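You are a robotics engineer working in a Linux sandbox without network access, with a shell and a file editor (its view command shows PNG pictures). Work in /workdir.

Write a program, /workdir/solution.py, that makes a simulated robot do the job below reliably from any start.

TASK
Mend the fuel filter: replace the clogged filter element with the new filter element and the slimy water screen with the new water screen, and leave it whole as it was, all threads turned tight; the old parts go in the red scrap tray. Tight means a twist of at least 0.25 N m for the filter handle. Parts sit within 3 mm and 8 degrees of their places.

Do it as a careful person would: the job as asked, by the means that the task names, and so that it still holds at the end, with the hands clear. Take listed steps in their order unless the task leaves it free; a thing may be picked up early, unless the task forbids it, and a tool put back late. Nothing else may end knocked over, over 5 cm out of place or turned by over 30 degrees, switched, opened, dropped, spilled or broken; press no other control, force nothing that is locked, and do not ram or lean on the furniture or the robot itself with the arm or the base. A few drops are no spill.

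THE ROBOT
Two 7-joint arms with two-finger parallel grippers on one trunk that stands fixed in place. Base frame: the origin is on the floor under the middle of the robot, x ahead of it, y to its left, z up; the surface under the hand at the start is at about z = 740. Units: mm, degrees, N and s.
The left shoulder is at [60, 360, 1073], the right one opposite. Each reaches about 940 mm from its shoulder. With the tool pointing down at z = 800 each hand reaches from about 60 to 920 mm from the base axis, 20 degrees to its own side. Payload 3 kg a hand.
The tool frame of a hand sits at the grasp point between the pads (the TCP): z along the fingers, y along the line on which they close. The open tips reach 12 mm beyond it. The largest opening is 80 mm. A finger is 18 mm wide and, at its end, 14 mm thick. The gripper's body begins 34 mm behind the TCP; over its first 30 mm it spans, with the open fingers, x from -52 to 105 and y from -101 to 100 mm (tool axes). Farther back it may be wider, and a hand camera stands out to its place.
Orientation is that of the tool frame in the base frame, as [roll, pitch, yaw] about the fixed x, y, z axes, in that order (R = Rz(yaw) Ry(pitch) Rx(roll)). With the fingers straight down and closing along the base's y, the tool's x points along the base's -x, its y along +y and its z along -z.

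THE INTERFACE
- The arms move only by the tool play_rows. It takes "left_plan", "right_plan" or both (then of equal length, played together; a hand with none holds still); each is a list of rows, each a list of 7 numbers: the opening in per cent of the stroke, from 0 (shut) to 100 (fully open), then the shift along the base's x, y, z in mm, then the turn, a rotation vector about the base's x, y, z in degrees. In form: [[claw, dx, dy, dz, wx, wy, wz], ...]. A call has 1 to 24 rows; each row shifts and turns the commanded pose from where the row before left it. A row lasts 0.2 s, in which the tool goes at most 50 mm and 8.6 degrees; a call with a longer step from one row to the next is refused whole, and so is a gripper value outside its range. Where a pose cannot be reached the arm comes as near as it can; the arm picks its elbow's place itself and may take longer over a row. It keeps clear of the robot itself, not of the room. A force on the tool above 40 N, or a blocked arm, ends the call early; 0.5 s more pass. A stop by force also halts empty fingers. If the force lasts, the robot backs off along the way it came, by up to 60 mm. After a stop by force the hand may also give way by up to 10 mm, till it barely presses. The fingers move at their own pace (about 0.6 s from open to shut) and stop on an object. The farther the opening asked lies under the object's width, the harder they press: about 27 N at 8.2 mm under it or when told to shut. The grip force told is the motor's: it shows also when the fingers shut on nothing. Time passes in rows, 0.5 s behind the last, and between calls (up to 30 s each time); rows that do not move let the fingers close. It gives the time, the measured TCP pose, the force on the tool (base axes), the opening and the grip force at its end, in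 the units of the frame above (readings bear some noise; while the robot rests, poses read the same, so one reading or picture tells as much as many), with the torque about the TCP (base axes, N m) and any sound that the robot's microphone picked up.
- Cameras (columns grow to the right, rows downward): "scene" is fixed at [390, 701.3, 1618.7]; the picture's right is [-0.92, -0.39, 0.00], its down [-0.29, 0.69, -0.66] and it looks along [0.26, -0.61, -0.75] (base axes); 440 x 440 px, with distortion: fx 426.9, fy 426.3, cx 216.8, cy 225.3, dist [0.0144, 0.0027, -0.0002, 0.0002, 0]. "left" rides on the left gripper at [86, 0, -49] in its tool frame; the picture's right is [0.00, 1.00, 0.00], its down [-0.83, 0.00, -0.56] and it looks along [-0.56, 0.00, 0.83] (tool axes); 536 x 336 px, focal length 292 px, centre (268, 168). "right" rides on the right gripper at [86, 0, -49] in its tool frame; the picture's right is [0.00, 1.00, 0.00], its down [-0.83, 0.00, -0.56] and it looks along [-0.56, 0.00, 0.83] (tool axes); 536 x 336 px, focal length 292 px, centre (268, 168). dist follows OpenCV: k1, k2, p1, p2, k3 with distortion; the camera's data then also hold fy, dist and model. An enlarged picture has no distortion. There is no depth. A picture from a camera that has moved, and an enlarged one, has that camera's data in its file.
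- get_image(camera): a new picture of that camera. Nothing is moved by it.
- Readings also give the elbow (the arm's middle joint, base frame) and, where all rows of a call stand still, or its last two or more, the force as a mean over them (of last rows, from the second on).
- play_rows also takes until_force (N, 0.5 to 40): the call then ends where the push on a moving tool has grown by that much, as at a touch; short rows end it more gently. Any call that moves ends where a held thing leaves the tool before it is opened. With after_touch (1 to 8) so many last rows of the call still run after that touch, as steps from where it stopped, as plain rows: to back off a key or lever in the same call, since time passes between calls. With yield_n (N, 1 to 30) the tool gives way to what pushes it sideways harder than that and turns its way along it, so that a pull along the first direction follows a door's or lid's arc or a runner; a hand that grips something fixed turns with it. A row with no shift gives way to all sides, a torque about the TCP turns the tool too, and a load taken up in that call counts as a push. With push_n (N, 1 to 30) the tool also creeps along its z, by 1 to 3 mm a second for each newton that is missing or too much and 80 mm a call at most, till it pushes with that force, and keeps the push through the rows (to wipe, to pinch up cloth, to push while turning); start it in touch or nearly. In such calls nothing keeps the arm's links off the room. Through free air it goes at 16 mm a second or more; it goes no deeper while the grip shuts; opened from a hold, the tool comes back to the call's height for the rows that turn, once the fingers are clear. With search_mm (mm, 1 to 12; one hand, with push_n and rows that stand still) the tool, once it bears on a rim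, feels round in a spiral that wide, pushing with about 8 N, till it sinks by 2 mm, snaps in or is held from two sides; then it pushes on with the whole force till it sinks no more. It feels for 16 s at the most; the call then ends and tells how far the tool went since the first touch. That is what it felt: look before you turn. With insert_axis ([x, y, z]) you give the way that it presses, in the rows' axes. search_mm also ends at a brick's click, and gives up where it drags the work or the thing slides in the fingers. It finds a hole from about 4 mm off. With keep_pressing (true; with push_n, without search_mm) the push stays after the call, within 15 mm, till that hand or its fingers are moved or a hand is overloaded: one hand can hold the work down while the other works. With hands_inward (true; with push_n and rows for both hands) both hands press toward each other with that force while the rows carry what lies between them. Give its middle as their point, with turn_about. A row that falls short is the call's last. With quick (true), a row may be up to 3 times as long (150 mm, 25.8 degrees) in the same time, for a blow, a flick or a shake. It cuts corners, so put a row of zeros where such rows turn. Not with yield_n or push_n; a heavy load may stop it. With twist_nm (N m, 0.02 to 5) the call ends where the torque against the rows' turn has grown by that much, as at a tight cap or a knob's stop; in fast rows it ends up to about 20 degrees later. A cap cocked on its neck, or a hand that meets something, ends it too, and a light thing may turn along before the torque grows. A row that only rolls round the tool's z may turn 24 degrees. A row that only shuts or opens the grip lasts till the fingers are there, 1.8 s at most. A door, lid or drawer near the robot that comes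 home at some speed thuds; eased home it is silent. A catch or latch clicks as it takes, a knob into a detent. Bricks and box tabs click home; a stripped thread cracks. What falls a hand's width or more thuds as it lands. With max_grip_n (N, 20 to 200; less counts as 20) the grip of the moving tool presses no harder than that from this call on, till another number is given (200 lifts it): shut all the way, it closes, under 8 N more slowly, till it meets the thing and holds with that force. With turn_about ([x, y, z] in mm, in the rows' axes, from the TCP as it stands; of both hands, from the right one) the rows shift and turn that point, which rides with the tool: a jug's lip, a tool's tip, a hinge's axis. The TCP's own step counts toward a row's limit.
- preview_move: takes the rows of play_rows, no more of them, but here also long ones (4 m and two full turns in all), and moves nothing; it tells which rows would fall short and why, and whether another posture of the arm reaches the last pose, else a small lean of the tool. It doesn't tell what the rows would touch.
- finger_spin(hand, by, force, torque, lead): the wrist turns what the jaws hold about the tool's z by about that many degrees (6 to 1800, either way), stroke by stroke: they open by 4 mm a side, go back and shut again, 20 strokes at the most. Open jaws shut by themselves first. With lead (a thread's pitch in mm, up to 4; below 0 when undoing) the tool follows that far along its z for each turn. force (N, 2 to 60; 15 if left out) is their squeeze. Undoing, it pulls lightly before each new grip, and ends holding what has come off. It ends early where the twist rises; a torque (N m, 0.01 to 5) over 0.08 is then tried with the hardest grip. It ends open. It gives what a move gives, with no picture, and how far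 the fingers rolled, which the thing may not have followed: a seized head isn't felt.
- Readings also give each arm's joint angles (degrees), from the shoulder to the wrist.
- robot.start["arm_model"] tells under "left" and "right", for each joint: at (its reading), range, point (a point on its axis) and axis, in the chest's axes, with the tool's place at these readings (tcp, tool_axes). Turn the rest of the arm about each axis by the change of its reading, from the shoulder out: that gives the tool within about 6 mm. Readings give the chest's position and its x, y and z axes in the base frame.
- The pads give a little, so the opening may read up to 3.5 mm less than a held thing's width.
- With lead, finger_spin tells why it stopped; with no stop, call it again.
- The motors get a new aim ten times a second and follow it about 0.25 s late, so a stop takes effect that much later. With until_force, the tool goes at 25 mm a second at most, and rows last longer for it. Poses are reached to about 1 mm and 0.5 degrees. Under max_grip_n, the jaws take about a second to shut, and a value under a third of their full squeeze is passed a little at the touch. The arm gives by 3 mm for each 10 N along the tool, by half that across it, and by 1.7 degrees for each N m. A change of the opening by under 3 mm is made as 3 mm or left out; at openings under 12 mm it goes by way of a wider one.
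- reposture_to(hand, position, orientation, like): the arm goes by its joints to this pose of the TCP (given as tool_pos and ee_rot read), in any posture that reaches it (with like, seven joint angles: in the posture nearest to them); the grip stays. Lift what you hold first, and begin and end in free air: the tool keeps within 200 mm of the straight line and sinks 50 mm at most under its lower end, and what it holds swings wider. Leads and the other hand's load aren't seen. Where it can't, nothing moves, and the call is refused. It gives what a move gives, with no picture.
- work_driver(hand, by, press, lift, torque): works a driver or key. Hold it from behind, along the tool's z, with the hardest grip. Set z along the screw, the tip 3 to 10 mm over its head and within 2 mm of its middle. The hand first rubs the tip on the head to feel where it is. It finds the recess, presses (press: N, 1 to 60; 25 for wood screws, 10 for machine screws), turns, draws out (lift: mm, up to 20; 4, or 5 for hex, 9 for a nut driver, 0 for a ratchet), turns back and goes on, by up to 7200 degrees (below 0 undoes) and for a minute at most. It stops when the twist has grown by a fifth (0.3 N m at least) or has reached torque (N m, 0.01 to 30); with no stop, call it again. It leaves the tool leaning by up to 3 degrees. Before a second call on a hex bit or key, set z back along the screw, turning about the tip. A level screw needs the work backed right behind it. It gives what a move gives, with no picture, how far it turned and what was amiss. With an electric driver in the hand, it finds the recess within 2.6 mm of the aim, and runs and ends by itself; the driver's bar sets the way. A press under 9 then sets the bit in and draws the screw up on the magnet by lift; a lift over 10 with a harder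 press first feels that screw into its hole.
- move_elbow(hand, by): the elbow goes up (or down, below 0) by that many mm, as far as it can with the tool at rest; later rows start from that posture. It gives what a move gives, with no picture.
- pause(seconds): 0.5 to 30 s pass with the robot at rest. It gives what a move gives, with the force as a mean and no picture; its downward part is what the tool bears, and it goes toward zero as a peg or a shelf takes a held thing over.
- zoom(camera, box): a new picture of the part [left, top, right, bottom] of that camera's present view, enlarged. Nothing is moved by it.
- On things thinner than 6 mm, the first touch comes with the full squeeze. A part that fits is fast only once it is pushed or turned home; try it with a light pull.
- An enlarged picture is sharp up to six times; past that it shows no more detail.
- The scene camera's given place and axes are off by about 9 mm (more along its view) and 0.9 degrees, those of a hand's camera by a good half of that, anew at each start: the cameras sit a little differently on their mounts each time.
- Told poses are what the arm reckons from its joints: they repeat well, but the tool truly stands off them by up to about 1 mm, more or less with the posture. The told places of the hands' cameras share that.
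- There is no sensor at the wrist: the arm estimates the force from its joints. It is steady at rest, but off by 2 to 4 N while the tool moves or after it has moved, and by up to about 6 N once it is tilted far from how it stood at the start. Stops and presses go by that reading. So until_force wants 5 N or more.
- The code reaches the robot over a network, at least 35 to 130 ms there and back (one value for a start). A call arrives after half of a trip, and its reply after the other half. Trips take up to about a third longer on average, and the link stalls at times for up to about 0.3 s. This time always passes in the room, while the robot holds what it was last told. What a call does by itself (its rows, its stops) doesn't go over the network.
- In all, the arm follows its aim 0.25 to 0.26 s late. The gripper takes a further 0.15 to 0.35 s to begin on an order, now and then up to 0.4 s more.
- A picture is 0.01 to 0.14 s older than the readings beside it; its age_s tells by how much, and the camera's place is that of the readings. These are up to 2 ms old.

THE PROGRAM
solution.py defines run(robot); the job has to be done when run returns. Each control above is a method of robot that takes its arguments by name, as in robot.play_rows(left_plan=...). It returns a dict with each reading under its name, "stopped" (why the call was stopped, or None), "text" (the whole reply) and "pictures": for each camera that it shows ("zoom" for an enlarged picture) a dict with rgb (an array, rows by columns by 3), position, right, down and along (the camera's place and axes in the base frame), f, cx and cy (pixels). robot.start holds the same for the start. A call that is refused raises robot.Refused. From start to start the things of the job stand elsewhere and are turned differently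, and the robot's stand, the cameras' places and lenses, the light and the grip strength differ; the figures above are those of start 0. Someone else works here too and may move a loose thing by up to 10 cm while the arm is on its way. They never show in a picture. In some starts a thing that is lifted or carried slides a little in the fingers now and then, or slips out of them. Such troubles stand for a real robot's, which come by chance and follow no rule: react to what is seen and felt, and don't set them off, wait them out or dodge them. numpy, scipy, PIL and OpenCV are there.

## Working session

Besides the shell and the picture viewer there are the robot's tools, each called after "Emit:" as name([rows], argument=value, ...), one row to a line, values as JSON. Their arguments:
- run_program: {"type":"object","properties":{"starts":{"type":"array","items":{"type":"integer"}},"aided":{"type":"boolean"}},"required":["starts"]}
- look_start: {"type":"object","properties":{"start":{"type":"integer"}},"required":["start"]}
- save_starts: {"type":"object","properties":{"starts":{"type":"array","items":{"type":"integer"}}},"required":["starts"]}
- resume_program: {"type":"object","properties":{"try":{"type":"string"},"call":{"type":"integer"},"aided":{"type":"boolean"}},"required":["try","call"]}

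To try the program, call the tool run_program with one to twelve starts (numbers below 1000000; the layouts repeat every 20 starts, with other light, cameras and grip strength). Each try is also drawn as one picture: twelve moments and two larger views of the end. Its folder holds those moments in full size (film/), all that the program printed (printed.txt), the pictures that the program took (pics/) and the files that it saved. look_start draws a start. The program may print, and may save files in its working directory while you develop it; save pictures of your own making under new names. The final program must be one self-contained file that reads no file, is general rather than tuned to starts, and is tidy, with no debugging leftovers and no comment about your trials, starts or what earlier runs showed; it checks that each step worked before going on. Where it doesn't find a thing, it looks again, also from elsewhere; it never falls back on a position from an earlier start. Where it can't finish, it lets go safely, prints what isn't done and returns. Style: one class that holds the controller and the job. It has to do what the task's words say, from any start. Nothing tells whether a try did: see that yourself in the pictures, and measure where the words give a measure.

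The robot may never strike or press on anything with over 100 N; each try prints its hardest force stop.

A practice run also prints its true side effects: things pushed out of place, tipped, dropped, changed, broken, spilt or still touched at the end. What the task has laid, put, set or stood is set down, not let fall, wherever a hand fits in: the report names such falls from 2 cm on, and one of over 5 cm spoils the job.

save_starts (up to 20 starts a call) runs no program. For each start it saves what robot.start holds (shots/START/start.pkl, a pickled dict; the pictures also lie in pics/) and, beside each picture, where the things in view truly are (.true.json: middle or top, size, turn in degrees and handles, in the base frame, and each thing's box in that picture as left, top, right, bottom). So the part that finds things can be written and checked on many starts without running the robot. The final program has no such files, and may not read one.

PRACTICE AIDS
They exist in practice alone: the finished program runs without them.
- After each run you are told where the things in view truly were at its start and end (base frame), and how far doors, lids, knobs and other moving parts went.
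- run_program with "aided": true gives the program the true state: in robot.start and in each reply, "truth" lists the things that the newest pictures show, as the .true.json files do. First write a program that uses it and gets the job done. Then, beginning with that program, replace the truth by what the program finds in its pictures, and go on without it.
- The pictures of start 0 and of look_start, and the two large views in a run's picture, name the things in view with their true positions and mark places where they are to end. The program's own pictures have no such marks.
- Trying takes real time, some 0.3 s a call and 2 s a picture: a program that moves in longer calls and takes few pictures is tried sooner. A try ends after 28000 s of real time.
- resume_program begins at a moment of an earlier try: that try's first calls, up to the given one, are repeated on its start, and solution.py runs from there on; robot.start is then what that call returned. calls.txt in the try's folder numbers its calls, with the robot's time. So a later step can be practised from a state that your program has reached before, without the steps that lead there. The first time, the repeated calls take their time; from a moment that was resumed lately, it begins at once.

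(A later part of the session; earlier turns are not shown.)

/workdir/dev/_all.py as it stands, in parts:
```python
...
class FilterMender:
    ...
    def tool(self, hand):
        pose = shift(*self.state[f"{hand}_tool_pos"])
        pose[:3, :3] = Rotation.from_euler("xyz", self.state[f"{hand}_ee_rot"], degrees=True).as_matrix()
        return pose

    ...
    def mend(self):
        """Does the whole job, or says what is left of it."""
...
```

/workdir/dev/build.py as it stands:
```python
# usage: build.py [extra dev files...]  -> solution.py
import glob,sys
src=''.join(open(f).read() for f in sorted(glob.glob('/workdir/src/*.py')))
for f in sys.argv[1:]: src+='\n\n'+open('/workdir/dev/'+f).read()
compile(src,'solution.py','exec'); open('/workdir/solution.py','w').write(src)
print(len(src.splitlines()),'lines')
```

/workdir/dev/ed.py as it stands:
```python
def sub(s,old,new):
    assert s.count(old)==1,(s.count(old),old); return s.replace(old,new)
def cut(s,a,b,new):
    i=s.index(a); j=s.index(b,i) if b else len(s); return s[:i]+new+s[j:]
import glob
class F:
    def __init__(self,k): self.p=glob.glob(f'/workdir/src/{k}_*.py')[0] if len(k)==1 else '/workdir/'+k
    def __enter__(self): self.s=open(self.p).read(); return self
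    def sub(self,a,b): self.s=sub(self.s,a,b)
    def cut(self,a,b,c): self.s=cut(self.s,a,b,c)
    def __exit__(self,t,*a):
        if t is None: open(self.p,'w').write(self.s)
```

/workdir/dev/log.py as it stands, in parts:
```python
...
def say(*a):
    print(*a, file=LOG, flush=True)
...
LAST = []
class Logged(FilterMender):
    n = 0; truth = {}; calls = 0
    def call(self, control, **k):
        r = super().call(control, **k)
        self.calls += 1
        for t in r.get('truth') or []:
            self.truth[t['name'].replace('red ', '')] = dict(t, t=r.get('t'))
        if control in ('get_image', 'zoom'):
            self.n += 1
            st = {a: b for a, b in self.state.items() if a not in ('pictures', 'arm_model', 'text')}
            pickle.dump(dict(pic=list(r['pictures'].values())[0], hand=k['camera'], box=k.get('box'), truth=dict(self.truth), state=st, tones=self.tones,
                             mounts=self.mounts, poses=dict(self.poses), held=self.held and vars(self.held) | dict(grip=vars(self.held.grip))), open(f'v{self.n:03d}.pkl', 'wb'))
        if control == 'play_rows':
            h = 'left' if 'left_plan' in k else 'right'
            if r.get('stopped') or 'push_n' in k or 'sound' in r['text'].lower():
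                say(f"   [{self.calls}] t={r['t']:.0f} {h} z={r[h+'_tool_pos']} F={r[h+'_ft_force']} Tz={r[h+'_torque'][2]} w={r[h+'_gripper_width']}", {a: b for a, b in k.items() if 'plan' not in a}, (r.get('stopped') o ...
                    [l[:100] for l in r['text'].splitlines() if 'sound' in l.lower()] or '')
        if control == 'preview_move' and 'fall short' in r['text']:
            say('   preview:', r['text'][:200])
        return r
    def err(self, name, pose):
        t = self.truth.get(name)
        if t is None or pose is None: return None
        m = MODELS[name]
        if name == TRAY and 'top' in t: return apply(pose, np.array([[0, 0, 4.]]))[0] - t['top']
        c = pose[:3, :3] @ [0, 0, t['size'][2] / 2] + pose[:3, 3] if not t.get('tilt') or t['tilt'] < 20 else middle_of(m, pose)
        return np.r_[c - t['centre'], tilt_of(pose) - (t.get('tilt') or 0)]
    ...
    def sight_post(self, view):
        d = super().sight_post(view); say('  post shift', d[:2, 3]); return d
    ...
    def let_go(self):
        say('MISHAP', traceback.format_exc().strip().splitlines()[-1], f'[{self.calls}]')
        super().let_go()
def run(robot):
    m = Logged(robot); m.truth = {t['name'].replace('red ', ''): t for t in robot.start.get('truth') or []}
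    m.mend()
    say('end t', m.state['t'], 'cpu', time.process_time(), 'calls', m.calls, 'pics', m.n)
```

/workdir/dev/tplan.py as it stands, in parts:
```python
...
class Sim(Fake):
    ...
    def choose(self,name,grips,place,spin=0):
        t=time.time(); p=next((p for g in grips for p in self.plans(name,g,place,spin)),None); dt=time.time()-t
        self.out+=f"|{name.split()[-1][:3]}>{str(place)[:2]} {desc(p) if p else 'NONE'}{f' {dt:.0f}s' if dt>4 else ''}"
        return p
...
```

```bash
cd /workdir && sed -n 1,380p src/e_job.py
```

```text
# ------------------------------------------------------------------------------------------------ job

# The parts in their order up the post.
CLOGGED = [OLD_SCREEN, OLD_ELEMENT, SPRING, COVER, HANDLE]
MENDED = [NEW_SCREEN, NEW_ELEMENT, SPRING, COVER, HANDLE]
PARTS = [OLD_SCREEN, NEW_SCREEN, OLD_ELEMENT, NEW_ELEMENT, SPRING, COVER, HANDLE]
GOALS = {OLD_ELEMENT: TRAY, OLD_SCREEN: TRAY, **dict.fromkeys(MENDED, POST)}
DOWN = turn(y=180)
# Where the left hand looks from, as a step from its home; the right hand mirrors it.
LOOKOUTS = np.array([[0, 0, 0, 0, 0, 0], [120, -60, 30, 0, -14, 0], [220, -100, -40, 0, 10, 0],
                     [-40, -80, 0, 0, 22, 0], [200, 120, -40, 0, 0, -50], [100, -130, -40, 0, 0, 35]], float)
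SURE, LIKELY = 0.85, 0.5
SEATED = 2.5
TIGHT = 0.75
STROKES = 24
ROUNDS, REPEATS = 45, 5


def other_than(hand):
    return next(side for side in SIDES if side != hand)


class FilterMender:
    """The controller of both arms and the job that they do.  A step that fails raises RuntimeError."""

    def __init__(self, robot):
        self.robot, self.state = robot, dict(robot.start)
        self.arms = {hand: make_arm(robot.start, hand) for hand in SIDES}
        self.tones = {hand: table_tone(robot.start["pictures"][hand]) for hand in SIDES}
        self.mounts = dict.fromkeys(SIDES, np.eye(4))
        self.openings = dict.fromkeys(SIDES, 80)
        self.poses, self.last_places, self.mistakes = {}, {}, {name: [] for name in MODELS}
        self.views, self.table, self.snags, self.held = [], np.zeros((0, 3)), [], None
        self.stirred, self.tight = True, False

    # ------------------------------------------------------------------------------------------ moving

    def call(self, control, **arguments):
        try:
            reply = getattr(self.robot, control)(**arguments)
        except self.robot.Refused as refusal:
            raise RuntimeError(f"{control} was refused: {refusal}") from refusal
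        self.state.update(reply)
        self.stirred |= control in ("play_rows", "reposture_to")
        return reply

    def tool(self, hand):
        pose = shift(*self.state[f"{hand}_tool_pos"])
        pose[:3, :3] = Rotation.from_euler("xyz", self.state[f"{hand}_ee_rot"], degrees=True).as_matrix()
        return pose

    def width(self, hand):
        return self.state[f"{hand}_gripper_width"]

    def rows(self, hand, steps):
        return {f"{hand}_plan": [[self.openings[hand] / 0.8, *map(float, step)] for step in steps]}

    def play(self, hand, steps, **options):
        """Plays steps from the hand's present pose; True if they all ran."""
        for first in range(0, len(steps), 24):
            stopped = self.call("play_rows", **self.rows(hand, steps[first:first + 24]), **options)["stopped"]
            if self.held and self.held.hand == hand and self.width(hand) < self.held.grip.width - 6:
                name, self.held = self.held.name, None
                self.last_places[name] = self.tool(hand)[:3, 3]
                raise RuntimeError(f"the {name} is not in the fingers")
            if stopped:
                return False
        return True

    def steps_to(self, hand, goal, mm, degrees):
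        poses = along([self.tool(hand), goal], mm, degrees)
        return difference(poses[:-1], poses[1:])

    def move(self, hand, *way):
        """Goes through free air, coming to rest at every pose of the way."""
        for goal in way:
            if np.abs(difference(self.tool(hand), goal)).max() < 2.5:
                continue
            done = self.play(hand, self.steps_to(hand, goal, 30 if self.held else 45, 8))
            if not done or gap(self.tool(hand), goal) > 8:
                raise RuntimeError(f"the {hand} hand did not get through: {self.state['stopped']}")

    def settle(self, hand, goal):
        """Goes to a pose and trims the error that the arm is left with."""
        self.move(hand, goal)
        for _ in range(3):
            if np.abs(difference(self.tool(hand), goal)).max() > 0.4:
                self.play(hand, self.steps_to(hand, goal, 5, 2))

    def feel(self, hand, goal, force, mm):
        """Goes slowly toward a pose until something pushes back; returns how far short of it that leaves the tool."""
        self.play(hand, self.steps_to(hand, goal, mm, 2), until_force=force)
        return gap(self.tool(hand), goal)

    def spin(self, hand, angle, on_thread, **options):
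        """Rolls an upright tool about the post, rising or sinking with the thread if it turns the handle."""
        count = int(np.ceil(abs(angle) / (15 if on_thread else 22)))
        return self.play(hand, [np.array([0, 0, on_thread * PITCH / 360, 0, 0, 1]) * angle / count] * count, **options)

    def set_jaws(self, hand, opening):
        self.openings[hand] = opening
        self.play(hand, np.zeros((1, 6)))

    def pinch(self, hand, name, grip):
        """Closes on a part, no farther than the full squeeze needs, and checks its width."""
        self.set_jaws(hand, grip.width - 10)
        if abs(self.width(hand) - grip.width) > 4:
            self.set_jaws(hand, opening_for(grip))
            self.doubt(name, self.poses[name])
            raise RuntimeError(f"the fingers missed the {name}")

    def reposture(self, hand, pose, joints):
        """Goes to a pose by the joints; True if the robot found a way."""
        angles = Rotation.from_matrix(pose[:3, :3]).as_euler("xyz", degrees=True)
        with contextlib.suppress(RuntimeError):
            self.call("reposture_to", hand=hand, position=pose[:3, 3].tolist(), orientation=angles.tolist(),
                      like=[float(angle) for angle in joints])
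        return np.abs(difference(self.tool(hand), pose)).max() < 8

    def reaches(self, hand, way):
        poses = np.array([self.tool(hand), *way])
        steps = [step for step in difference(poses[:-1], poses[1:]) if np.abs(step).max() > 0.5]
        return "fall short" not in self.call("preview_move", **self.rows(hand, steps))["text"]

    def go_home(self, hand):
        """Takes an empty hand up and back to where it overlooks the table."""
        if self.width(hand) > self.openings[hand] + 3:
            self.set_jaws(hand, min(80, self.width(hand) + 22))
        tool, home = self.tool(hand), high_up(hand, DOWN)
        top = high_up(hand, tool)
        if tool[2, 3] < top[2, 3] - 50:
            way = route(tool, top, hand_cloud(80), self.obstacles(hand, None, 10))
            for goal in way or [at_height(tool, top[2, 3]), top]:
                if gap(self.tool(hand), goal) > 3:
                    self.play(hand, self.steps_to(hand, goal, 45, 8))
        if self.openings[hand] < 80:
            self.set_jaws(hand, 80)
        joints = self.robot.start[f"{hand}_joint angles"]
        if np.abs(difference(self.tool(hand), home)).max() > 3 and not self.reposture(hand, home, joints):
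            unwind = joints[-1] - self.state[f"{hand}_joint angles"][-1]
            for _ in range(2):
                self.play(hand, self.steps_to(hand, self.tool(hand) @ turn(z=unwind / 2), 45, 8))
            if not self.reposture(hand, home, joints):
                self.move(hand, home)

    # ------------------------------------------------------------------------------------------ seeing

    def solids(self, *but):
        return [solid for name, pose in self.poses.items() if name not in but
                for solid in placed(MODELS[name].shape, pose)]

    def seat(self, name):
        return self.poses[FILTER] @ shift(z=MODELS[name].seat)

    def on_post(self, name):
        if name not in self.poses:
            return False
        x, y, z = middle_of(MODELS[name], inverse(self.poses[FILTER]) @ self.poses[name])
        return name == FILTER or (np.hypot(x, y) < 10 and z > 40)

    def assembly(self):
        """The filter with the parts that are on it, as one shape, and the solids of all other things."""
        names = [name for name in self.poses if self.on_post(name)]
        shape = self.solids(*(name for name in self.poses if name not in names))
        return placed(shape, inverse(self.poses[FILTER])), self.solids(*names)

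    def look(self, hand, part=None):
        """A view from a hand's camera, or of a part of its picture."""
        if part is None:
            picture = self.call("get_image", camera=hand)["pictures"][hand]
        else:
            picture = self.call("zoom", camera=hand, box=part)["pictures"]["zoom"]
        blinds = [solid for side in SIDES
                  for solid in placed(fingers(self.width(side)) + HAND_BODY * (side != hand), self.tool(side))]
        if self.held:
            blinds += placed(MODELS[self.held.name].shape, self.tool(self.held.hand) @ self.held.pose)
        return make_view(hand, self.tool(hand), picture, self.tones[hand], self.mounts[hand], blinds)

    def look_closely(self, hand):
        """A view that is taken once the arm has stopped swaying."""
        self.call("pause", seconds=0.5)
        return self.look(hand)

    def look_from(self, lookout):
        """Takes both hands to a lookout, and pictures there unless the robot has not stirred since the last."""
        for hand, side in SIDES.items():
            self.move(hand, moved(high_up(hand, DOWN), lookout * [1, side, 1, side, 1, side]))
        if self.stirred:
            self.views, self.stirred = [self.look(hand) for hand in SIDES], False
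            self.table = np.unique(np.vstack([self.table, bare_table(self.views, 30)]), axis=0)

    def enlarged(self, name, guess):
        """Views of the place where a thing is guessed to be, as much enlarged as is of use."""
        model, (poses, shifts, _), views = MODELS[name], guess, []
        middle, span = middle_of(model, poses[0]), model.size + np.ptp(shifts, axis=0).max()
        for view in self.views:
            if share_seen(view, model, poses[0], self.solids(name, TRAY)) < 0.25:
                continue
            frame = np.array(view.image.shape[1::-1])
            scale = min(1.9, 330 / span) / pixels_per_mm(view, middle)
            size = frame / min(scale, 6)
            corner = np.clip(project(view, middle) - size / 2, 0, frame - size)
            views.append(view if scale < 1.5 else self.look(view.hand, [round(c) for c in (*corner, *corner + size)]))
        return views

    def near_guess(self, name, pose, reach):
        """A guess that a thing is about at a pose: poses, shifts to try on them and the play for a fit."""
        model = MODELS[name]
        if tilt_of(pose) < 1 and gap(pose, at_height(self.poses[FILTER], pose[2, 3])) < 1:
            return [pose @ attitude for attitude in attitudes(model, 10, (0,))], lattice(3, z=3) + [0, 0, 3], ON_POST
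        return [pose], lattice(3, reach, reach), ON_TABLE if tilt_of(pose) < 1 else ASKEW

    def guesses(self, name):
        """Where a thing may be, the likeliest first."""
        model, post = MODELS[name], self.poses[FILTER][:2, 3]
        if name in self.poses:
            yield self.near_guess(name, self.poses[name], 9)
        elif name in self.last_places and model.seat and np.linalg.norm(self.last_places[name][:2] - post) < 90:
            yield self.near_guess(name, self.seat(name), 0)
            rise = min(POST_TOP - model.seat, 48 if name == COVER else np.inf) / 2
            middle = self.seat(name) @ shift(z=rise) @ shift(*model.middle)
            yield ([middle @ attitude @ shift(*-model.middle) for attitude in attitudes(model, 30, (0, 8))],
                   lattice(3, 3, 3, rise), ASKEW)
        others = self.solids(name, *[TRAY] * bool(model.seat))
        for pose in likely_places(self.views, model, model.shape, self.table, others, self.trust_for(name)):
            spot = np.r_[middle_of(model, pose)[:2], TABLE_HEIGHT]
            spot[2] += TRAY_FLOOR * (name != TRAY and self.in_tray(spot))
            yield ([resting(model, attitude, spot) for attitude in attitudes(model, 15)],
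                   lattice(model.grain / 2, 1.5 * model.grain, 1.5 * model.grain), ON_TABLE)

    def trust_for(self, name):
        """A function that weighs places for a thing: less far from its last one, and less where it has deceived."""
        def trust(points):
            doubts = sum(np.linalg.norm((points - wrong)[..., :2], axis=-1) < 20 for wrong in self.mistakes[name])
            away = np.linalg.norm((points - self.last_places.get(name, points))[..., :2], axis=-1)
            return 0.75 ** (doubts + ramp(away, 130, 400))
        return trust

    def note(self, name, pose):
        """Keeps a thing's pose.  The post centres an upright part on it, and one that is nearly down is down."""
        self.poses[name], self.last_places[name] = pose, middle_of(MODELS[name], pose)
        if self.on_post(name) and tilt_of(pose) < 3:
            seat = self.seat(name)
            if gap(at_height(seat, pose[2, 3]), pose) < 3:
                height = pose[2, 3] if pose[2, 3] > seat[2, 3] + SEATED else seat[2, 3]
                self.poses[name] = at_height(seat, height) @ turn(z=rolled(seat, pose))

    def doubt(self, name, pose):
        """Drops a pose that has proved wrong."""
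        self.mistakes[name].append(middle_of(MODELS[name], pose))
        self.poses.pop(name, None)

    def recognise(self, name, views, guess):
        model = MODELS[name]
        return match(views, model, model.shape, *guess, self.solids(name)) if views else (0, guess[0][0])

    def spot_thing(self, name):
        """The best score and pose for a thing in the present views.  A loose fit or a clash counts against it."""
        model, results = MODELS[name], [(0, None)]
        for guess in self.guesses(name):
            score, pose = self.recognise(name, self.enlarged(name, guess), guess)
            score *= seen_enough(self.views, model, pose, self.solids(name, TRAY, FILTER))
            clash = guess[2] is ON_TABLE and collides(model.cloud, [pose], placed(self.solids(name), np.eye(4), -2))[0]
            score *= self.trust_for(name)(middle_of(model, pose)) * (0.75 if clash or guess[2] is ASKEW else 1)
            results.append((score, pose))
            if score >= SURE:
                break
        return max(results, key=score_of)

    def find(self, name, lookouts=LOOKOUTS):
        """Looks for a thing from one place after another; True if it was found."""
        score, pose = 0, None
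        for lookout in lookouts:
            self.look_from(lookout)
            score, pose = max((score, pose), self.spot_thing(name), key=score_of)
            if score >= SURE:
                break
        self.look_from(LOOKOUTS[0])
        if score >= LIKELY:
            self.note(name, pose)
        return score >= LIKELY

    def survey(self):
        """Follows up whatever has left its place on the table, and finds whatever has no known place."""
        if FILTER not in self.poses:
            self.measure_filter()
            self.find(LEAFLET, LOOKOUTS[1:])
        self.look_from(LOOKOUTS[0])
        for name in [name for name in self.poses if not self.on_post(name)]:
            model, pose, others = MODELS[name], self.poses[name], self.solids(name)
            if (seen_enough(self.views, model, pose, others) > 0.7
                    and likeness(self.views, placed(model.shape, pose), others, 3) < LIKELY * model.good):
                score, pose = self.spot_thing(name)
                if score >= SURE:
                    self.note(name, pose)
        for name in [TRAY] + PARTS:
            if name not in self.poses and not self.find(name) and GOALS.get(name) != TRAY:
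                raise RuntimeError(f"the {name} is nowhere to be seen")

    def sight_filter(self, shape):
        """Finds the filter roughly, from above."""
        model = MODELS[FILTER]
        for lookout in LOOKOUTS:
            self.look_from(lookout)
            for pose in likely_places(self.views, model, shape, self.table, [], self.trust_for(FILTER)):
                view = max(self.views, key=lambda v: share_seen(v, model, pose, []))
                score, pose = match([view], model, shape, [pose @ a for a in attitudes(model, 20)],
                                    lattice(6, 18, 18), ON_TABLE, [])
                if score >= LIKELY:
                    return at_height(pose, TABLE_HEIGHT)
        raise RuntimeError("the filter is nowhere to be seen")

    def measure_filter(self):
        """Views the filter from close by and from all sides, which also tells how the cameras sit on the hands."""
        shape = MODELS[FILTER].shape + placed(MODELS[HANDLE].shape[:1], shift(z=MODELS[HANDLE].seat))
        shape += [solid for name in CLOGGED[:-1] for solid in placed(MODELS[name].shape, shift(z=MODELS[name].seat))]
        rough, views = self.sight_filter(shape), []
        for hand in SIDES:
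            for heading, lean, away in ((90, 18, 255), (0, 12, 330), (0, 30, 230), (-60, 18, 255)):
                lens = shift(*middle_of(MODELS[FILTER], rough)) @ turn(y=-lean) @ turn(z=heading) @ turn(y=146)
                self.play(hand, self.steps_to(hand, lens @ shift(z=-away) @ inverse(LENS), 45, 8))
                views.append(self.look_closely(hand))
            self.go_home(hand)
        score, pose, mounts = calibrate(views, shape, rough)
        if score < LIKELY:
            raise RuntimeError("the filter could not be measured")
        self.poses[FILTER], self.mounts = pose, mounts
        for name in CLOGGED:
            self.note(name, self.seat(name))
        self.sight_part(HANDLE, *(remounted(view, mounts[view.hand]) for view in views))

    def sight_post(self, view):
        """The shift from where the filter is known to stand to where this hand, in this posture, sees it."""
        shape, others = self.assembly()
        pose = fit([view], shape, self.poses[FILTER], [2, 2, 0.1, 0.01, 0.01, 0.05], others)
        return shift(*(pose - self.poses[FILTER])[:2, 3])

    def sight_part(self, name, *views):
        """Takes a close look at a part that ought to be right before the hand, and forgets its place if it is not."""
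        score, pose = self.recognise(name, views, self.near_guess(name, self.poses.pop(name), 15))
        if score >= LIKELY:
            self.note(name, pose)
        return score >= LIKELY

    def sight_tray(self):
        """Looks for the tray round its last place; True if it is still there."""
        before, views = self.poses[TRAY], [self.look(hand) for hand in SIDES]
        if self.recognise(TRAY, views, self.near_guess(TRAY, before, 3))[0] >= LIKELY:
            return True
        turned = [before @ turn(z=angle) for angle in range(-30, 31, 10)]
        score, pose = self.recognise(TRAY, views, (turned, lattice(10, 120, 120), ON_TABLE))
        if score < LIKELY:
            del self.poses[TRAY]
            raise RuntimeError("the tray is not where it was")
        self.note(TRAY, pose)
        return False

    def in_tray(self, point):
        return TRAY in self.poses and (np.abs(apply(inverse(self.poses[TRAY]), point[None])) < [90, 60, 45]).all()

    def is_at(self, name, place):
        if name not in self.poses:
            return False
        if place == TRAY:
            return self.in_tray(middle_of(MODELS[name], self.poses[name]))
        return gap(self.poses[name], self.seat(name)) < SEATED + THREAD_LENGTH * (name == HANDLE)

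    # ---------------------------------------------------------------------------------------- planning

    def obstacles(self, hand, part, margin=0):
        """What a hand must not touch, but for one part.  The filter is known best and gets the least room."""
        solids = placed(HAND_BODY, high_up(other_than(hand), DOWN), 25)
        solids.append(box((0, 1500), (-900, 900), (0, TABLE_HEIGHT + 1 + margin)))
        for name in self.poses.keys() - {part}:
            room = 0 if self.on_post(name) else {TRAY: np.array([4, 4, 0]), LEAFLET: 15}.get(name, 7)
            solids += placed(MODELS[name].shape, self.poses[name], room + margin)
        return solids

    def spots(self, hand, name, place):
        """Points of the tray or the table where a part can be stood, and their costs."""
```

```bash
cd /workdir && sed -n 380,730p src/e_job.py
```

```text
        """Points of the tray or the table where a part can be stood, and their costs."""
        model, base = MODELS[name], self.poses[FILTER]
        if place == TRAY:
            inside = lattice(1, 2, 1) * [27, 24, 0] + [0, 0, TRAY_FLOOR]
            spots, others = apply(self.poses[TRAY], inside), self.solids(name, TRAY)
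            costs, least = np.abs(inside[:, :2]) @ [-0.2, 0.3], 38
        else:
            lanes = [box((0, 280), (-70, 70), (0, 50), shift(*base[:3, 3]) @ turn(z=way)) for way in (-120, 120)]
            spots, others = bare_table(self.views, 80), self.solids(name) + lanes + self.snags
            costs = 0.05 * np.linalg.norm(spots[:, :2] - high_up(hand, DOWN)[:2, 3], axis=1)
            least = model.size / 2 + 15
        room = np.min([distance(solid, spots + [0, 0, 15]) for solid in others], 0)
        costs += 0.4 * np.maximum(100 + model.middle[2] - room, 0) + 0.12 * np.linalg.norm(spots - base[:3, 3], axis=1)
        chosen = best_apart(spots, np.where(room > least, costs, np.inf), 20 if place == TRAY else 70, 6)
        return spots[chosen], costs[chosen]

    def clear_and_in_reach(self, hand, grip, options, solids):
        """Those options whose way begins where the open hand can get to, with the postures for it."""
        for back in (0, 35, 80):
            poses = [option.way[0] @ shift(z=-back) for option in options]
            hits = collides(hand_cloud(opening_for(grip)), poses, solids) if options else []
            options = [option for option, hit in zip(options, hits) if not hit]
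        postures = postures_for(self.arms[hand], [option.way[0] for option in options], solids) if options else ()
        for option, joints, strain in zip(options, *postures):
            option.joints, option.cost = joints[np.isfinite(strain)], option.cost + strain.min()
        return [option for option in options if np.isfinite(option.cost)]

    def take_offs(self, hand, name, grip, spin):
        """Ways from where a part is pinched up into free air, or else round the post by `spin`."""
        model, pose, options = MODELS[name], self.poses[name], []
        for azimuth in grip.azimuths:
            grasp = grasp_pose(grip, azimuth)
            tool = levelled(pose @ grasp)
            rise = 0 if self.on_post(name) else rise_for(tool, apply(pose, model.cloud)[:, 2].min())
            if apart(tool, pose @ grasp) > (7.5 if len(grip.azimuths) > 2 else 15) or rise > 7 or not points_down(tool):
                continue
            if spin:
                way = [tool @ turn(z=-angle) for angle in np.linspace(0, spin, 4)]
            elif self.on_post(name):
                upright = at_height(self.seat(name), pose[2, 3]) @ turn(z=rolled(self.seat(name), pose))
                way = off_post(model, upright @ grasp, pose[2, 3] - self.poses[FILTER][2, 3], outward=True)
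                way[0] = pose @ inverse(upright) @ way[0]
            else:
                way = [shift(z=rise) @ tool, shift(z=45) @ tool]
            lie = shift(*-rise * tool[2, :3]) @ inverse(grasp_pose(grip, grip.azimuths[0]))
            options.append(Record(way=way, held=Record(hand=hand, name=name, grip=grip, pose=lie), cost=0))
        return self.clear_and_in_reach(hand, grip, options, self.obstacles(hand, name) + placed(model.shape, pose))

    def set_downs(self, held, place):
        """Ways that lead upward from where a held part is let go, each with the pose that the part is left in.

        A part that cannot be stood upright from its grip is laid with its top to the robot, for the next grip.
        """
        model, options = MODELS[held.name], []
        if place == POST:
            for pose in (self.seat(held.name) @ turn(z=heading) for heading in ALL_ROUND):
                way = off_post(model, pose @ inverse(held.pose), model.seat, outward=False)
                options.append(Record(way=way, pose=pose, cost=0))
        else:
            spots = list(zip(*self.spots(held.hand, held.name, place)))
            on_side = [model.tilts[1], -model.tilts[1]] * (place == TRAY or abs(held.grip.lean) >= 90)
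            for tilt in [0] + on_side:
                awkward, tool = letting_go(held, tilt)
                if tool is None:
                    continue
                rest = resting(model, turn(*tilt * held.pose[1, :3]), (0, 0, 0))
                for (spot, cost), heading in itertools.product(spots, ALL_ROUND):
                    frame = shift(*spot) @ turn(z=heading)
                    cost += awkward + bool(tilt) * (200 + 60 * (frame @ rest)[0, 2])
                    options.append(Record(way=[frame @ tool, shift(z=45) @ frame @ tool], pose=frame @ rest, cost=cost))
        return self.clear_and_in_reach(held.hand, held.grip, options, self.obstacles(held.hand, held.name))

    def carries(self, held, start, ends, place):
        """Routes from a pose to some set-downs, the cheapest first."""
        cloud = np.vstack([hand_cloud(held.grip.width), apply(held.pose, MODELS[held.name].cloud)])
        solids = self.obstacles(held.hand, held.name, 8)
        for end in sorted(ends, key=lambda e: e.cost + turning_cost(start, e.way[-1])):
            if way := route(start, stand_off(end.way[-1]) if place == POST else end.way[-1], cloud, solids):
                down = end.way[::-1]
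                yield Record(route=way, down=down, pose=end.pose, whole=way + down + [backed(down[-1])])

    def plans(self, name, grip, place, spin):
        """Ways to get at a part with a grip, after which it can be taken to the place or spun, the easiest first."""
        options = []
        for hand in SIDES:
            takes = self.take_offs(hand, name, grip, spin)
            ends = self.set_downs(takes[0].held, place) if takes and not spin else []
            for take in takes if ends or spin else ():
                later = min((end.cost + turning_cost(take.way[-1], end.way[-1]) for end in ends), default=0)
                options.append((take.cost + later, take, ends))
        for _, take, ends in sorted(options, key=score_of):
            hand, first = take.held.hand, take.way[0]
            approach = route(high_up(hand, first), backed(first), hand_cloud(80), self.obstacles(hand, None, 8))
            if approach is None:
                continue
            arm, solids = self.arms[hand], self.obstacles(hand, None)
            joints, coming = follow(arm, [first] + approach[::-1], take.joints, solids)
            lifted, lifting = follow(arm, take.way, take.joints, solids)
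            if np.isinf(coming + lifting).all():
                continue
            onward = [[]] if spin else (carry.whole for carry in self.carries(take.held, take.way[-1], ends, place))
            for rest in itertools.islice(onward, 6):
                strain = coming + lifting + follow(arm, take.way[-1:] + rest, lifted, solids)[1]
                if np.isfinite(strain).any():
                    yield Record(held=take.held, joints=joints[strain.argmin()], approach=approach, way=take.way,
                                 rest=rest)
                    break

    def choose(self, name, grips, place, spin=0):
        """Puts an arm into the posture for a plan that the robot's own preview bears out."""
        for grip in grips:
            for plan in itertools.islice(self.plans(name, grip, place, spin), 5):
                hand, whole = plan.held.hand, plan.approach + plan.way + plan.rest
                self.go_home(other_than(hand))
                if self.reposture(hand, whole[0], plan.joints) and self.reaches(hand, whole):
                    return plan
        return None

    # ---------------------------------------------------------------------------------------- handling

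    def close_in(self, plan):
        """Brings the open fingers round a part; returns the plan's way, set right by a close look."""
        hand, name = plan.held.hand, plan.held.name
        model, expected = MODELS[name], self.poses[name]
        self.openings[hand] = opening_for(plan.held.grip)
        self.move(hand, *plan.approach)
        view = self.look(hand)
        if not self.sight_part(name, view):
            self.doubt(name, expected)
            raise RuntimeError(f"the {name} is not where it was expected")
        step = difference(expected @ shift(*model.middle),
                          nearest_alike(model, self.poses[name], expected) @ shift(*model.middle))
        if np.abs(step).max() > 10:
            raise RuntimeError(f"the {name} has moved")
        middle = shift(*middle_of(model, expected))
        change = moved(middle, step * [1, 1, 1, 0, 0, 1]) @ inverse(middle)
        if self.on_post(name):
            change = self.sight_post(view) @ change
        way = [change @ pose for pose in plan.way]
        self.settle(hand, way[0] @ shift(z=-45))
        if self.feel(hand, way[0], 9, 4) > 3.5:
            raise RuntimeError(f"the fingers met something on their way to the {name}")
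        return way

    def pick_up(self, plan):
        hand, name = plan.held.hand, plan.held.name
        way = self.close_in(plan)
        self.pinch(hand, name, plan.held.grip)
        self.held = plan.held
        del self.poses[name]
        self.move(hand, *way[1:])

    def push_down(self, hand, goal):
        """Takes a held part down the post, feeling for the hole where it catches; True if it gets to the goal."""
        for _ in range(6):
            self.feel(hand, at_height(self.tool(hand), goal[2, 3] - 3), 7, 2.5)
            caught = self.tool(hand)[2, 3]
            if caught < goal[2, 3] + SEATED:
                return True
            self.play(hand, np.zeros((3, 6)), push_n=10, search_mm=7, insert_axis=[0, 0, -1])
            if self.tool(hand)[2, 3] > caught - 2:
                break
        return self.tool(hand)[2, 3] < goal[2, 3] + 2 * SEATED

    def slide_on(self, way):
        """Threads the held part onto the post and takes it down, or else takes it back up."""
        hand, name, offset = self.held.hand, self.held.name, np.eye(4)
        self.settle(hand, way[0])
        for leg, (start, goal) in enumerate(itertools.pairwise(way)):
            if gap(start, goal) < 1:
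                self.move(hand, offset @ goal)
                continue
            down = self.push_down(hand, shift(z=THREAD_LENGTH * (name == HANDLE)) @ goal)
            offset = shift(*difference(goal, self.tool(hand))[:2])
            if not down:
                self.move(hand, *(offset @ pose for pose in way[leg::-1]))
                raise RuntimeError(f"the {name} does not go down the post")

    def lower(self, way):
        """Lowers the held part until it touches the table or the tray."""
        hand, (above, down) = self.held.hand, way
        self.move(hand, above)
        self.feel(hand, shift(z=-8) @ down, 7, 2.5)
        if self.tool(hand)[2, 3] > down[2, 3] + 12:
            self.snags.append(cylinder(90, (0, 50), shift(*down[:2, 3], TABLE_HEIGHT)))
            self.move(hand, above)
            raise RuntimeError(f"something is in the way of the {self.held.name}")

    def release(self, pose):
        """Lets go of a part that stands at the pose, draws back and looks whether it has stayed there."""
        held, self.held = self.held, None
        self.note(held.name, pose)
        self.set_jaws(held.hand, opening_for(held.grip))
        self.move(held.hand, backed(self.tool(held.hand)))
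        self.sight_part(held.name, self.look(held.hand))

    def deliver(self, place):
        """Carries the held part to a place and stands it there.  If the tray has moved, it plans anew."""
        held = self.held
        for _ in range(3):
            carries = self.carries(held, self.tool(held.hand), self.set_downs(held, place), place)
            carry = next((c for c in itertools.islice(carries, 40) if self.reaches(held.hand, c.whole)), None)
            if carry is None:
                raise RuntimeError(f"the {held.name} cannot be taken to the {place} as it is held")
            self.move(held.hand, *carry.route)
            if place != TRAY or self.sight_tray():
                break
        if place == POST:
            self.slide_on(self.sight_post(self.look(held.hand)) @ carry.down)
        else:
            self.lower(carry.down)
        self.release(carry.pose)

    def let_go(self):
        """Stands a held part aside or, failing that, lowers it onto whatever lies below."""
        with contextlib.suppress(RuntimeError):
            if self.held:
                self.deliver(ASIDE)
        with contextlib.suppress(RuntimeError):
            if held := self.held:
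                self.feel(held.hand, at_height(self.tool(held.hand), TABLE_HEIGHT), 8, 4)
                self.held, self.last_places[held.name] = None, self.tool(held.hand)[:3, 3]
                self.set_jaws(held.hand, opening_for(held.grip))

    # ----------------------------------------------------------------------------------------- the job

    def grip_handle(self, spin):
        """Brings a hand round the handle, in a posture that leaves its wrist room to spin."""
        plan = self.choose(HANDLE, MODELS[HANDLE].usual, None, spin)
        if plan is None:
            raise RuntimeError("neither hand can turn the handle")
        return plan.held, self.close_in(plan)[0]

    def unscrew(self):
        """Undoes the handle half a turn at a time until it follows a light pull, and stands it aside."""
        held, start = self.grip_handle(180)
        hand = held.hand
        for _ in range(STROKES):
            self.pinch(hand, HANDLE, held.grip)
            if not self.spin(hand, 180, True):
                raise RuntimeError("the handle does not turn")
            start, turned = shift(z=PITCH / 2) @ start, self.tool(hand)
            if self.feel(hand, shift(z=12) @ turned, 8, 3) < 3 and not self.state["stopped"]:
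                self.held, self.tight = held, False
                del self.poses[HANDLE]
                self.move(hand, shift(z=25) @ turned)
                return self.deliver(ASIDE)
            self.move(hand, turned)
            self.set_jaws(hand, 80)
            self.spin(hand, -180, False)
            self.settle(hand, start)
        raise RuntimeError("the handle does not come off")

    def twist(self, hand):
        return self.state[f"{hand}_torque"][2]

    def tighten(self):
        """Runs the handle down its thread and turns it on in small steps until it holds a firm twist."""
        held, start = self.grip_handle(-200)
        hand, lowest = held.hand, self.seat(HANDLE)[2, 3] + held.grip.level
        for _ in range(STROKES):
            self.pinch(hand, HANDLE, held.grip)
            while (left := 180 - rolled(start, self.tool(hand))) > 3:
                if self.spin(hand, -left, True, twist_nm=0.5):
                    break
                for _ in range(10):
                    if rolled(start, self.tool(hand)) > 195:
                        break
                    self.spin(hand, -3, False)
                    if self.twist(hand) >= TIGHT:
                        return self.check_shut(hand)
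            start = start @ turn(z=rolled(start, self.tool(hand)) - 180)
            start = at_height(start, max(lowest, start[2, 3] - PITCH / 2))
            self.set_jaws(hand, 80)
            self.spin(hand, 180, False)
            self.settle(hand, start)
        raise RuntimeError("the handle does not get tight")

    def check_shut(self, hand):
        """Lets go of the tight handle and looks whether it has come right down."""
        self.set_jaws(hand, 50)
        self.move(hand, backed(self.tool(hand)))
        if not self.sight_part(HANDLE, self.look(hand)) or gap(self.poses[HANDLE], self.seat(HANDLE)) > SEATED:
            raise RuntimeError("the handle is tight but not seen to be down")
        self.tight = True

    def transfer(self, name, place):
        """Takes a part to its place.  If that cannot be done, it stands the part, or one in its way, aside."""
        model, pose = MODELS[name], self.poses[name]
        choices = [(name, model.usual + model.spare * (place != POST and not self.on_post(name)), place)]
        if not self.on_post(name):
            choices.append((name, model.usual + model.spare, ASIDE))
        choices += [(other, MODELS[other].usual + MODELS[other].spare, ASIDE) for other in PARTS
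                    if other != name and not self.on_post(other) and not self.is_at(other, TRAY)
                    and gap(at_height(pose, TABLE_HEIGHT), self.poses[other]) < 140]
        for part, grips, goal in choices:
            if plan := self.choose(part, grips, goal):
                self.pick_up(plan)
                return self.deliver(goal)
        self.doubt(name, pose)
        raise RuntimeError(f"neither hand can take the {name}")

    def left_to_do(self):
        """The parts that are not yet in their places, with these places, in the order of work."""
        return [(name, place) for name, place in GOALS.items() if not self.is_at(name, place)]

    def advance(self):
        """Looks at the state of things and takes the step that it calls for; False if there is none left."""
        self.survey()
        stack = [name for name in PARTS if self.on_post(name)]
        moves = [(name, place) for name, place in self.left_to_do() if name in self.poses]
        if stack != MENDED[:len(stack)] or any(name in stack[:-1] for name, _ in moves):
            moves = [(stack[-1], TRAY if GOALS[stack[-1]] == TRAY else ASIDE)]
        if moves and moves[0][0] == HANDLE and HANDLE in stack:
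            self.unscrew()
        elif moves:
            self.transfer(*moves[0])
        elif not self.tight:
            self.tighten()
        else:
            return False
        return True

    def mend(self):
        """Does the whole job, or says what is left of it."""
        mishaps = 0
        for _ in range(ROUNDS):
            try:
                if not self.advance():
                    break
                mishaps = 0
            except RuntimeError as mishap:
                print(f"Mishap: {mishap}.")
                mishaps += 1
                self.let_go()
            for hand in SIDES:
                with contextlib.suppress(RuntimeError):
                    self.go_home(hand)
            if mishaps > REPEATS:
                break
        undone = [f"take the {name} to the {place}" for name, place in self.left_to_do()]
        undone += ["tighten the handle"] * (not self.tight)
        print(f"Not done: {'; '.join(undone)}." if undone else "The filter is mended, and the old parts are scrapped.")


def run(robot):
    FilterMender(robot).mend()
```

```bash
cd /workdir && cat > dev/t.py <<'EOF'
exec(open('/workdir/dev/ed.py').read())
with F('dev/log.py') as f:
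    f.cut("    def sight_post(self, view):","    def choose(", '''    def sight_post(self, view):
        d = super().sight_post(view)
        h = self.held
        say('  post shift', d[:2, 3], *(['held err', self.err(h.name, self.tool(h.hand) @ h.pose)] if h else [])); return d
    def sight_tray(self):
        r = super().sight_tray(); h = self.held
        say('  tray same', r, 'held err', self.err(h.name, self.tool(h.hand) @ h.pose)); return r
''')
    f.sub('''        say('MISHAP', traceback.format_exc().strip().splitlines()[-1], f'[{self.calls}]')
''','''        say('MISHAP', traceback.format_exc().strip().splitlines()[-1], f'[{self.calls}]')
        self.bad += 1
        if self.bad > 7: raise Cap()
''')
    f.sub("class Logged(FilterMender):\n    n = 0;","class Cap(Exception): pass\nclass Logged(FilterMender):\n    bad = 0; n = 0;")
    f.sub("        self.calls += 1\n","        self.calls += 1\n        if r.get('t', 0) > 2000: raise Cap()\n")
    f.sub("    m.mend()\n","    try: m.mend()\n    except Cap: say('CAPPED'); print('capped')\n")
EOF
python dev/t.py && python dev/build.py log.py && cat dev/rec.py && cat dev/tplan.py && ls runs runs/020* | head -60
```

```text
1613 lines
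exec(open('/workdir/dev/lib.py').read())
def load(run,n):
    d=pickle.load(open(f'/workdir/runs/{run}/v{n:03d}.pkl','rb')); return d
def toolof(st,h):
    T=shift(*st[h+'_tool_pos']); T[:3,:3]=Rotation.from_euler('xyz',st[h+'_ee_rot'],degrees=True).as_matrix(); return T
def viewof(d,mount=None):
    h,st=d['hand'],d['state']
    blinds=[s for side in SIDES for s in placed(fingers(st[side+'_gripper_width'])+HAND_BODY*(side!=h),toolof(st,side))]
    if d['held']: blinds+=placed(MODELS[d['held']['name']].shape,toolof(st,d['held']['hand'])@d['held']['pose'])
    return make_view(h,toolof(st,h),d['pic'],d['tones'][h],d['mounts'][h] if mount is None else mount,blinds)
WHOLE=MODELS[FILTER].shape+[s for n in CLOGGED[:-1] for s in placed(MODELS[n].shape,shift(z=MODELS[n].seat))]
def Fof(d): return shift(*d['truth'][OLD_SCREEN]['centre'][:2],740)
import os
def runof(s): return sorted(glob.glob(f'/workdir/runs/01[56]_start{s}'))[-1].split('/')[-1]
def allviews(run):
    return [load(run,int(f[-7:-4])) for f in sorted(glob.glob(f'/workdir/runs/{run}/v*.pkl'))]
def pmap(f,xs):
    import multiprocessing as mp
    with mp.get_context('fork').Pool(2) as p: return p.map(f,list(xs),1)
class Fake(FilterMender):
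    def __init__(self,s):
        ds=allviews(runof(s)); k=[i for i,d in enumerate(ds) if FILTER in d['poses']][0]
        st=pickle.load(open(f'/workdir/shots/{s%20}/start.pkl','rb')); super().__init__(Record(start=st))
        self.poses[FILTER],self.mounts=pickle.load(open('/workdir/dev/cal.pkl','rb'))[s]
        self.poses.update({n:self.seat(n) for n in CLOGGED}); self.truth=ds[-1]['truth']
        self.sets=[dict(zip(SIDES,ds[k+2*i:k+2*i+2])) for i in range(3)]; self.at=0; self.log=[]; self.look_from(LOOKOUTS[0])
    def look_from(self,l):
        self.at=min(2,int(np.abs(LOOKOUTS-l).sum(1).argmin())); self.views=[self.look(h) for h in SIDES]
        self.table=np.unique(np.vstack([self.table,bare_table(self.views,30)]),axis=0)
    def look(self,hand,part=None):
        d=dict(self.sets[self.at][hand])
        if part:
            p=dict(d['pic']); S=536/(part[2]-part[0])
            p['rgb']=cv2.warpAffine(p['rgb'],np.array([[S,0,(.5-part[0])*S-.5],[0,S,(.5-part[1])*S-.5]]),(536,336),flags=cv2.INTER_CUBIC)
            p.update(f=p['f']*S,cx=(p['cx']-part[0])*S,cy=(p['cy']-part[1])*S); d['pic']=p
        return viewof(d,self.mounts[hand])
    def recognise(self,name,views,guess):
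        s,p=super().recognise(name,views,guess); self.log.append((name,self.at,s*ramp(max(share_seen(v,MODELS[name],p,self.solids(name)) for v in self.views),0,.85),p)); return s,p
    def true_xy(self,name):
        t=self.truth.get(name); return None if t is None else np.array((t.get('top') or t['centre'])[:2])
def true_centre(t): return np.array(t['centre'],float)
def heldviews(pattern):
    out=[]
    for r in sorted(glob.glob('/workdir/runs/'+pattern)):
        r=r.split('/')[-1]
        for f in sorted(glob.glob(f'/workdir/runs/{r}/v*.pkl')):
            d=pickle.load(open(f,'rb'))
            if d['held'] and d['held']['hand']==d['hand'] and d['box'] is None: out.append((r,int(f[-7:-4]),d))
    return out
def nominal(d):
    g=d['held']['grip']; return inverse(grasp_pose(Record(**g),g['azimuths'][0]))
exec(open('/workdir/dev/rec.py').read())
P=pickle.load(open('dev/poses.pkl','rb'))
def desc(p): return f"{p.held.hand[0]}{p.held.grip.lean}/{round(np.degrees(np.arctan2(*p.way[0][1::-1,0])))}"
class Sim(Fake):
    out=''
    def survey(self): pass
    def choose(self,name,grips,place,spin=0):
        t=time.time(); p=next((p for g in grips for p in self.plans(name,g,place,spin)),None); dt=time.time()-t
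        self.out+=f"|{name.split()[-1][:3]}>{str(place)[:2]} {desc(p) if p else 'NONE'}{f' {dt:.0f}s' if dt>4 else ''}"
        return p
    def pick_up(self,p): self.held=p.held; self.at_=p.way[-1]; del self.poses[p.held.name]
    def deliver(self,place):
        h=self.held; self.held=None; c=next(self.carries(h,self.at_,self.set_downs(h,place),place)); self.note(h.name,c.pose)
        if place==ASIDE: self.out+=f' {c.pose[0,3]:.0f},{c.pose[1,3]:.0f}'+(f' T{tilt_of(c.pose):.0f}' if tilt_of(c.pose)>1 else '')
    def unscrew(self):
        p=self.choose(HANDLE,MODELS[HANDLE].usual,None,180); self.pick_up(p); self.at_=shift(z=25)@self.at_; self.deliver(ASIDE)
    def tighten(self): self.choose(HANDLE,MODELS[HANDLE].usual,None,-200); self.tight=True
def one(s):
    m=Sim(s); m.poses=dict(P[s]); m.look_from(LOOKOUTS[0]); t=time.time()
    try:
        for k in range(20):
            if not m.advance(): break
    except (RuntimeError,StopIteration) as e: m.out+=f' !!{e!r}'
    return f'{s} {time.time()-t:.0f}s '+m.out
if __name__=='__main__':
    for r in pmap(one,[int(a) for a in sys.argv[1:]] or range(20,40)): print(r)
runs:
002_start1
003_start5
004_start5
005_start5
006_start25
007_start5
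008_start5
009_start5
010_start12
010_start25
010_start4
010_start5
010_start6
010_start7
011_start7
012_start7
013_start2
013_start3
013_start8
013_start9
014_start0
014_start3
015_start20
015_start21
015_start22
015_start23
015_start24
015_start25
015_start26
015_start27
015_start28
015_start29
015_start30
015_start31
016_start31
016_start32
016_start33
016_start34
016_start35
016_start36
016_start37
016_start38
016_start39
017_start28
018_start20
018_start25
019_start20
019_start23
019_start25
019_start34
020_start40
020_start41
020_start42
020_start43
020_start44
020_start45
020_start46
020_start47
020_start48
```

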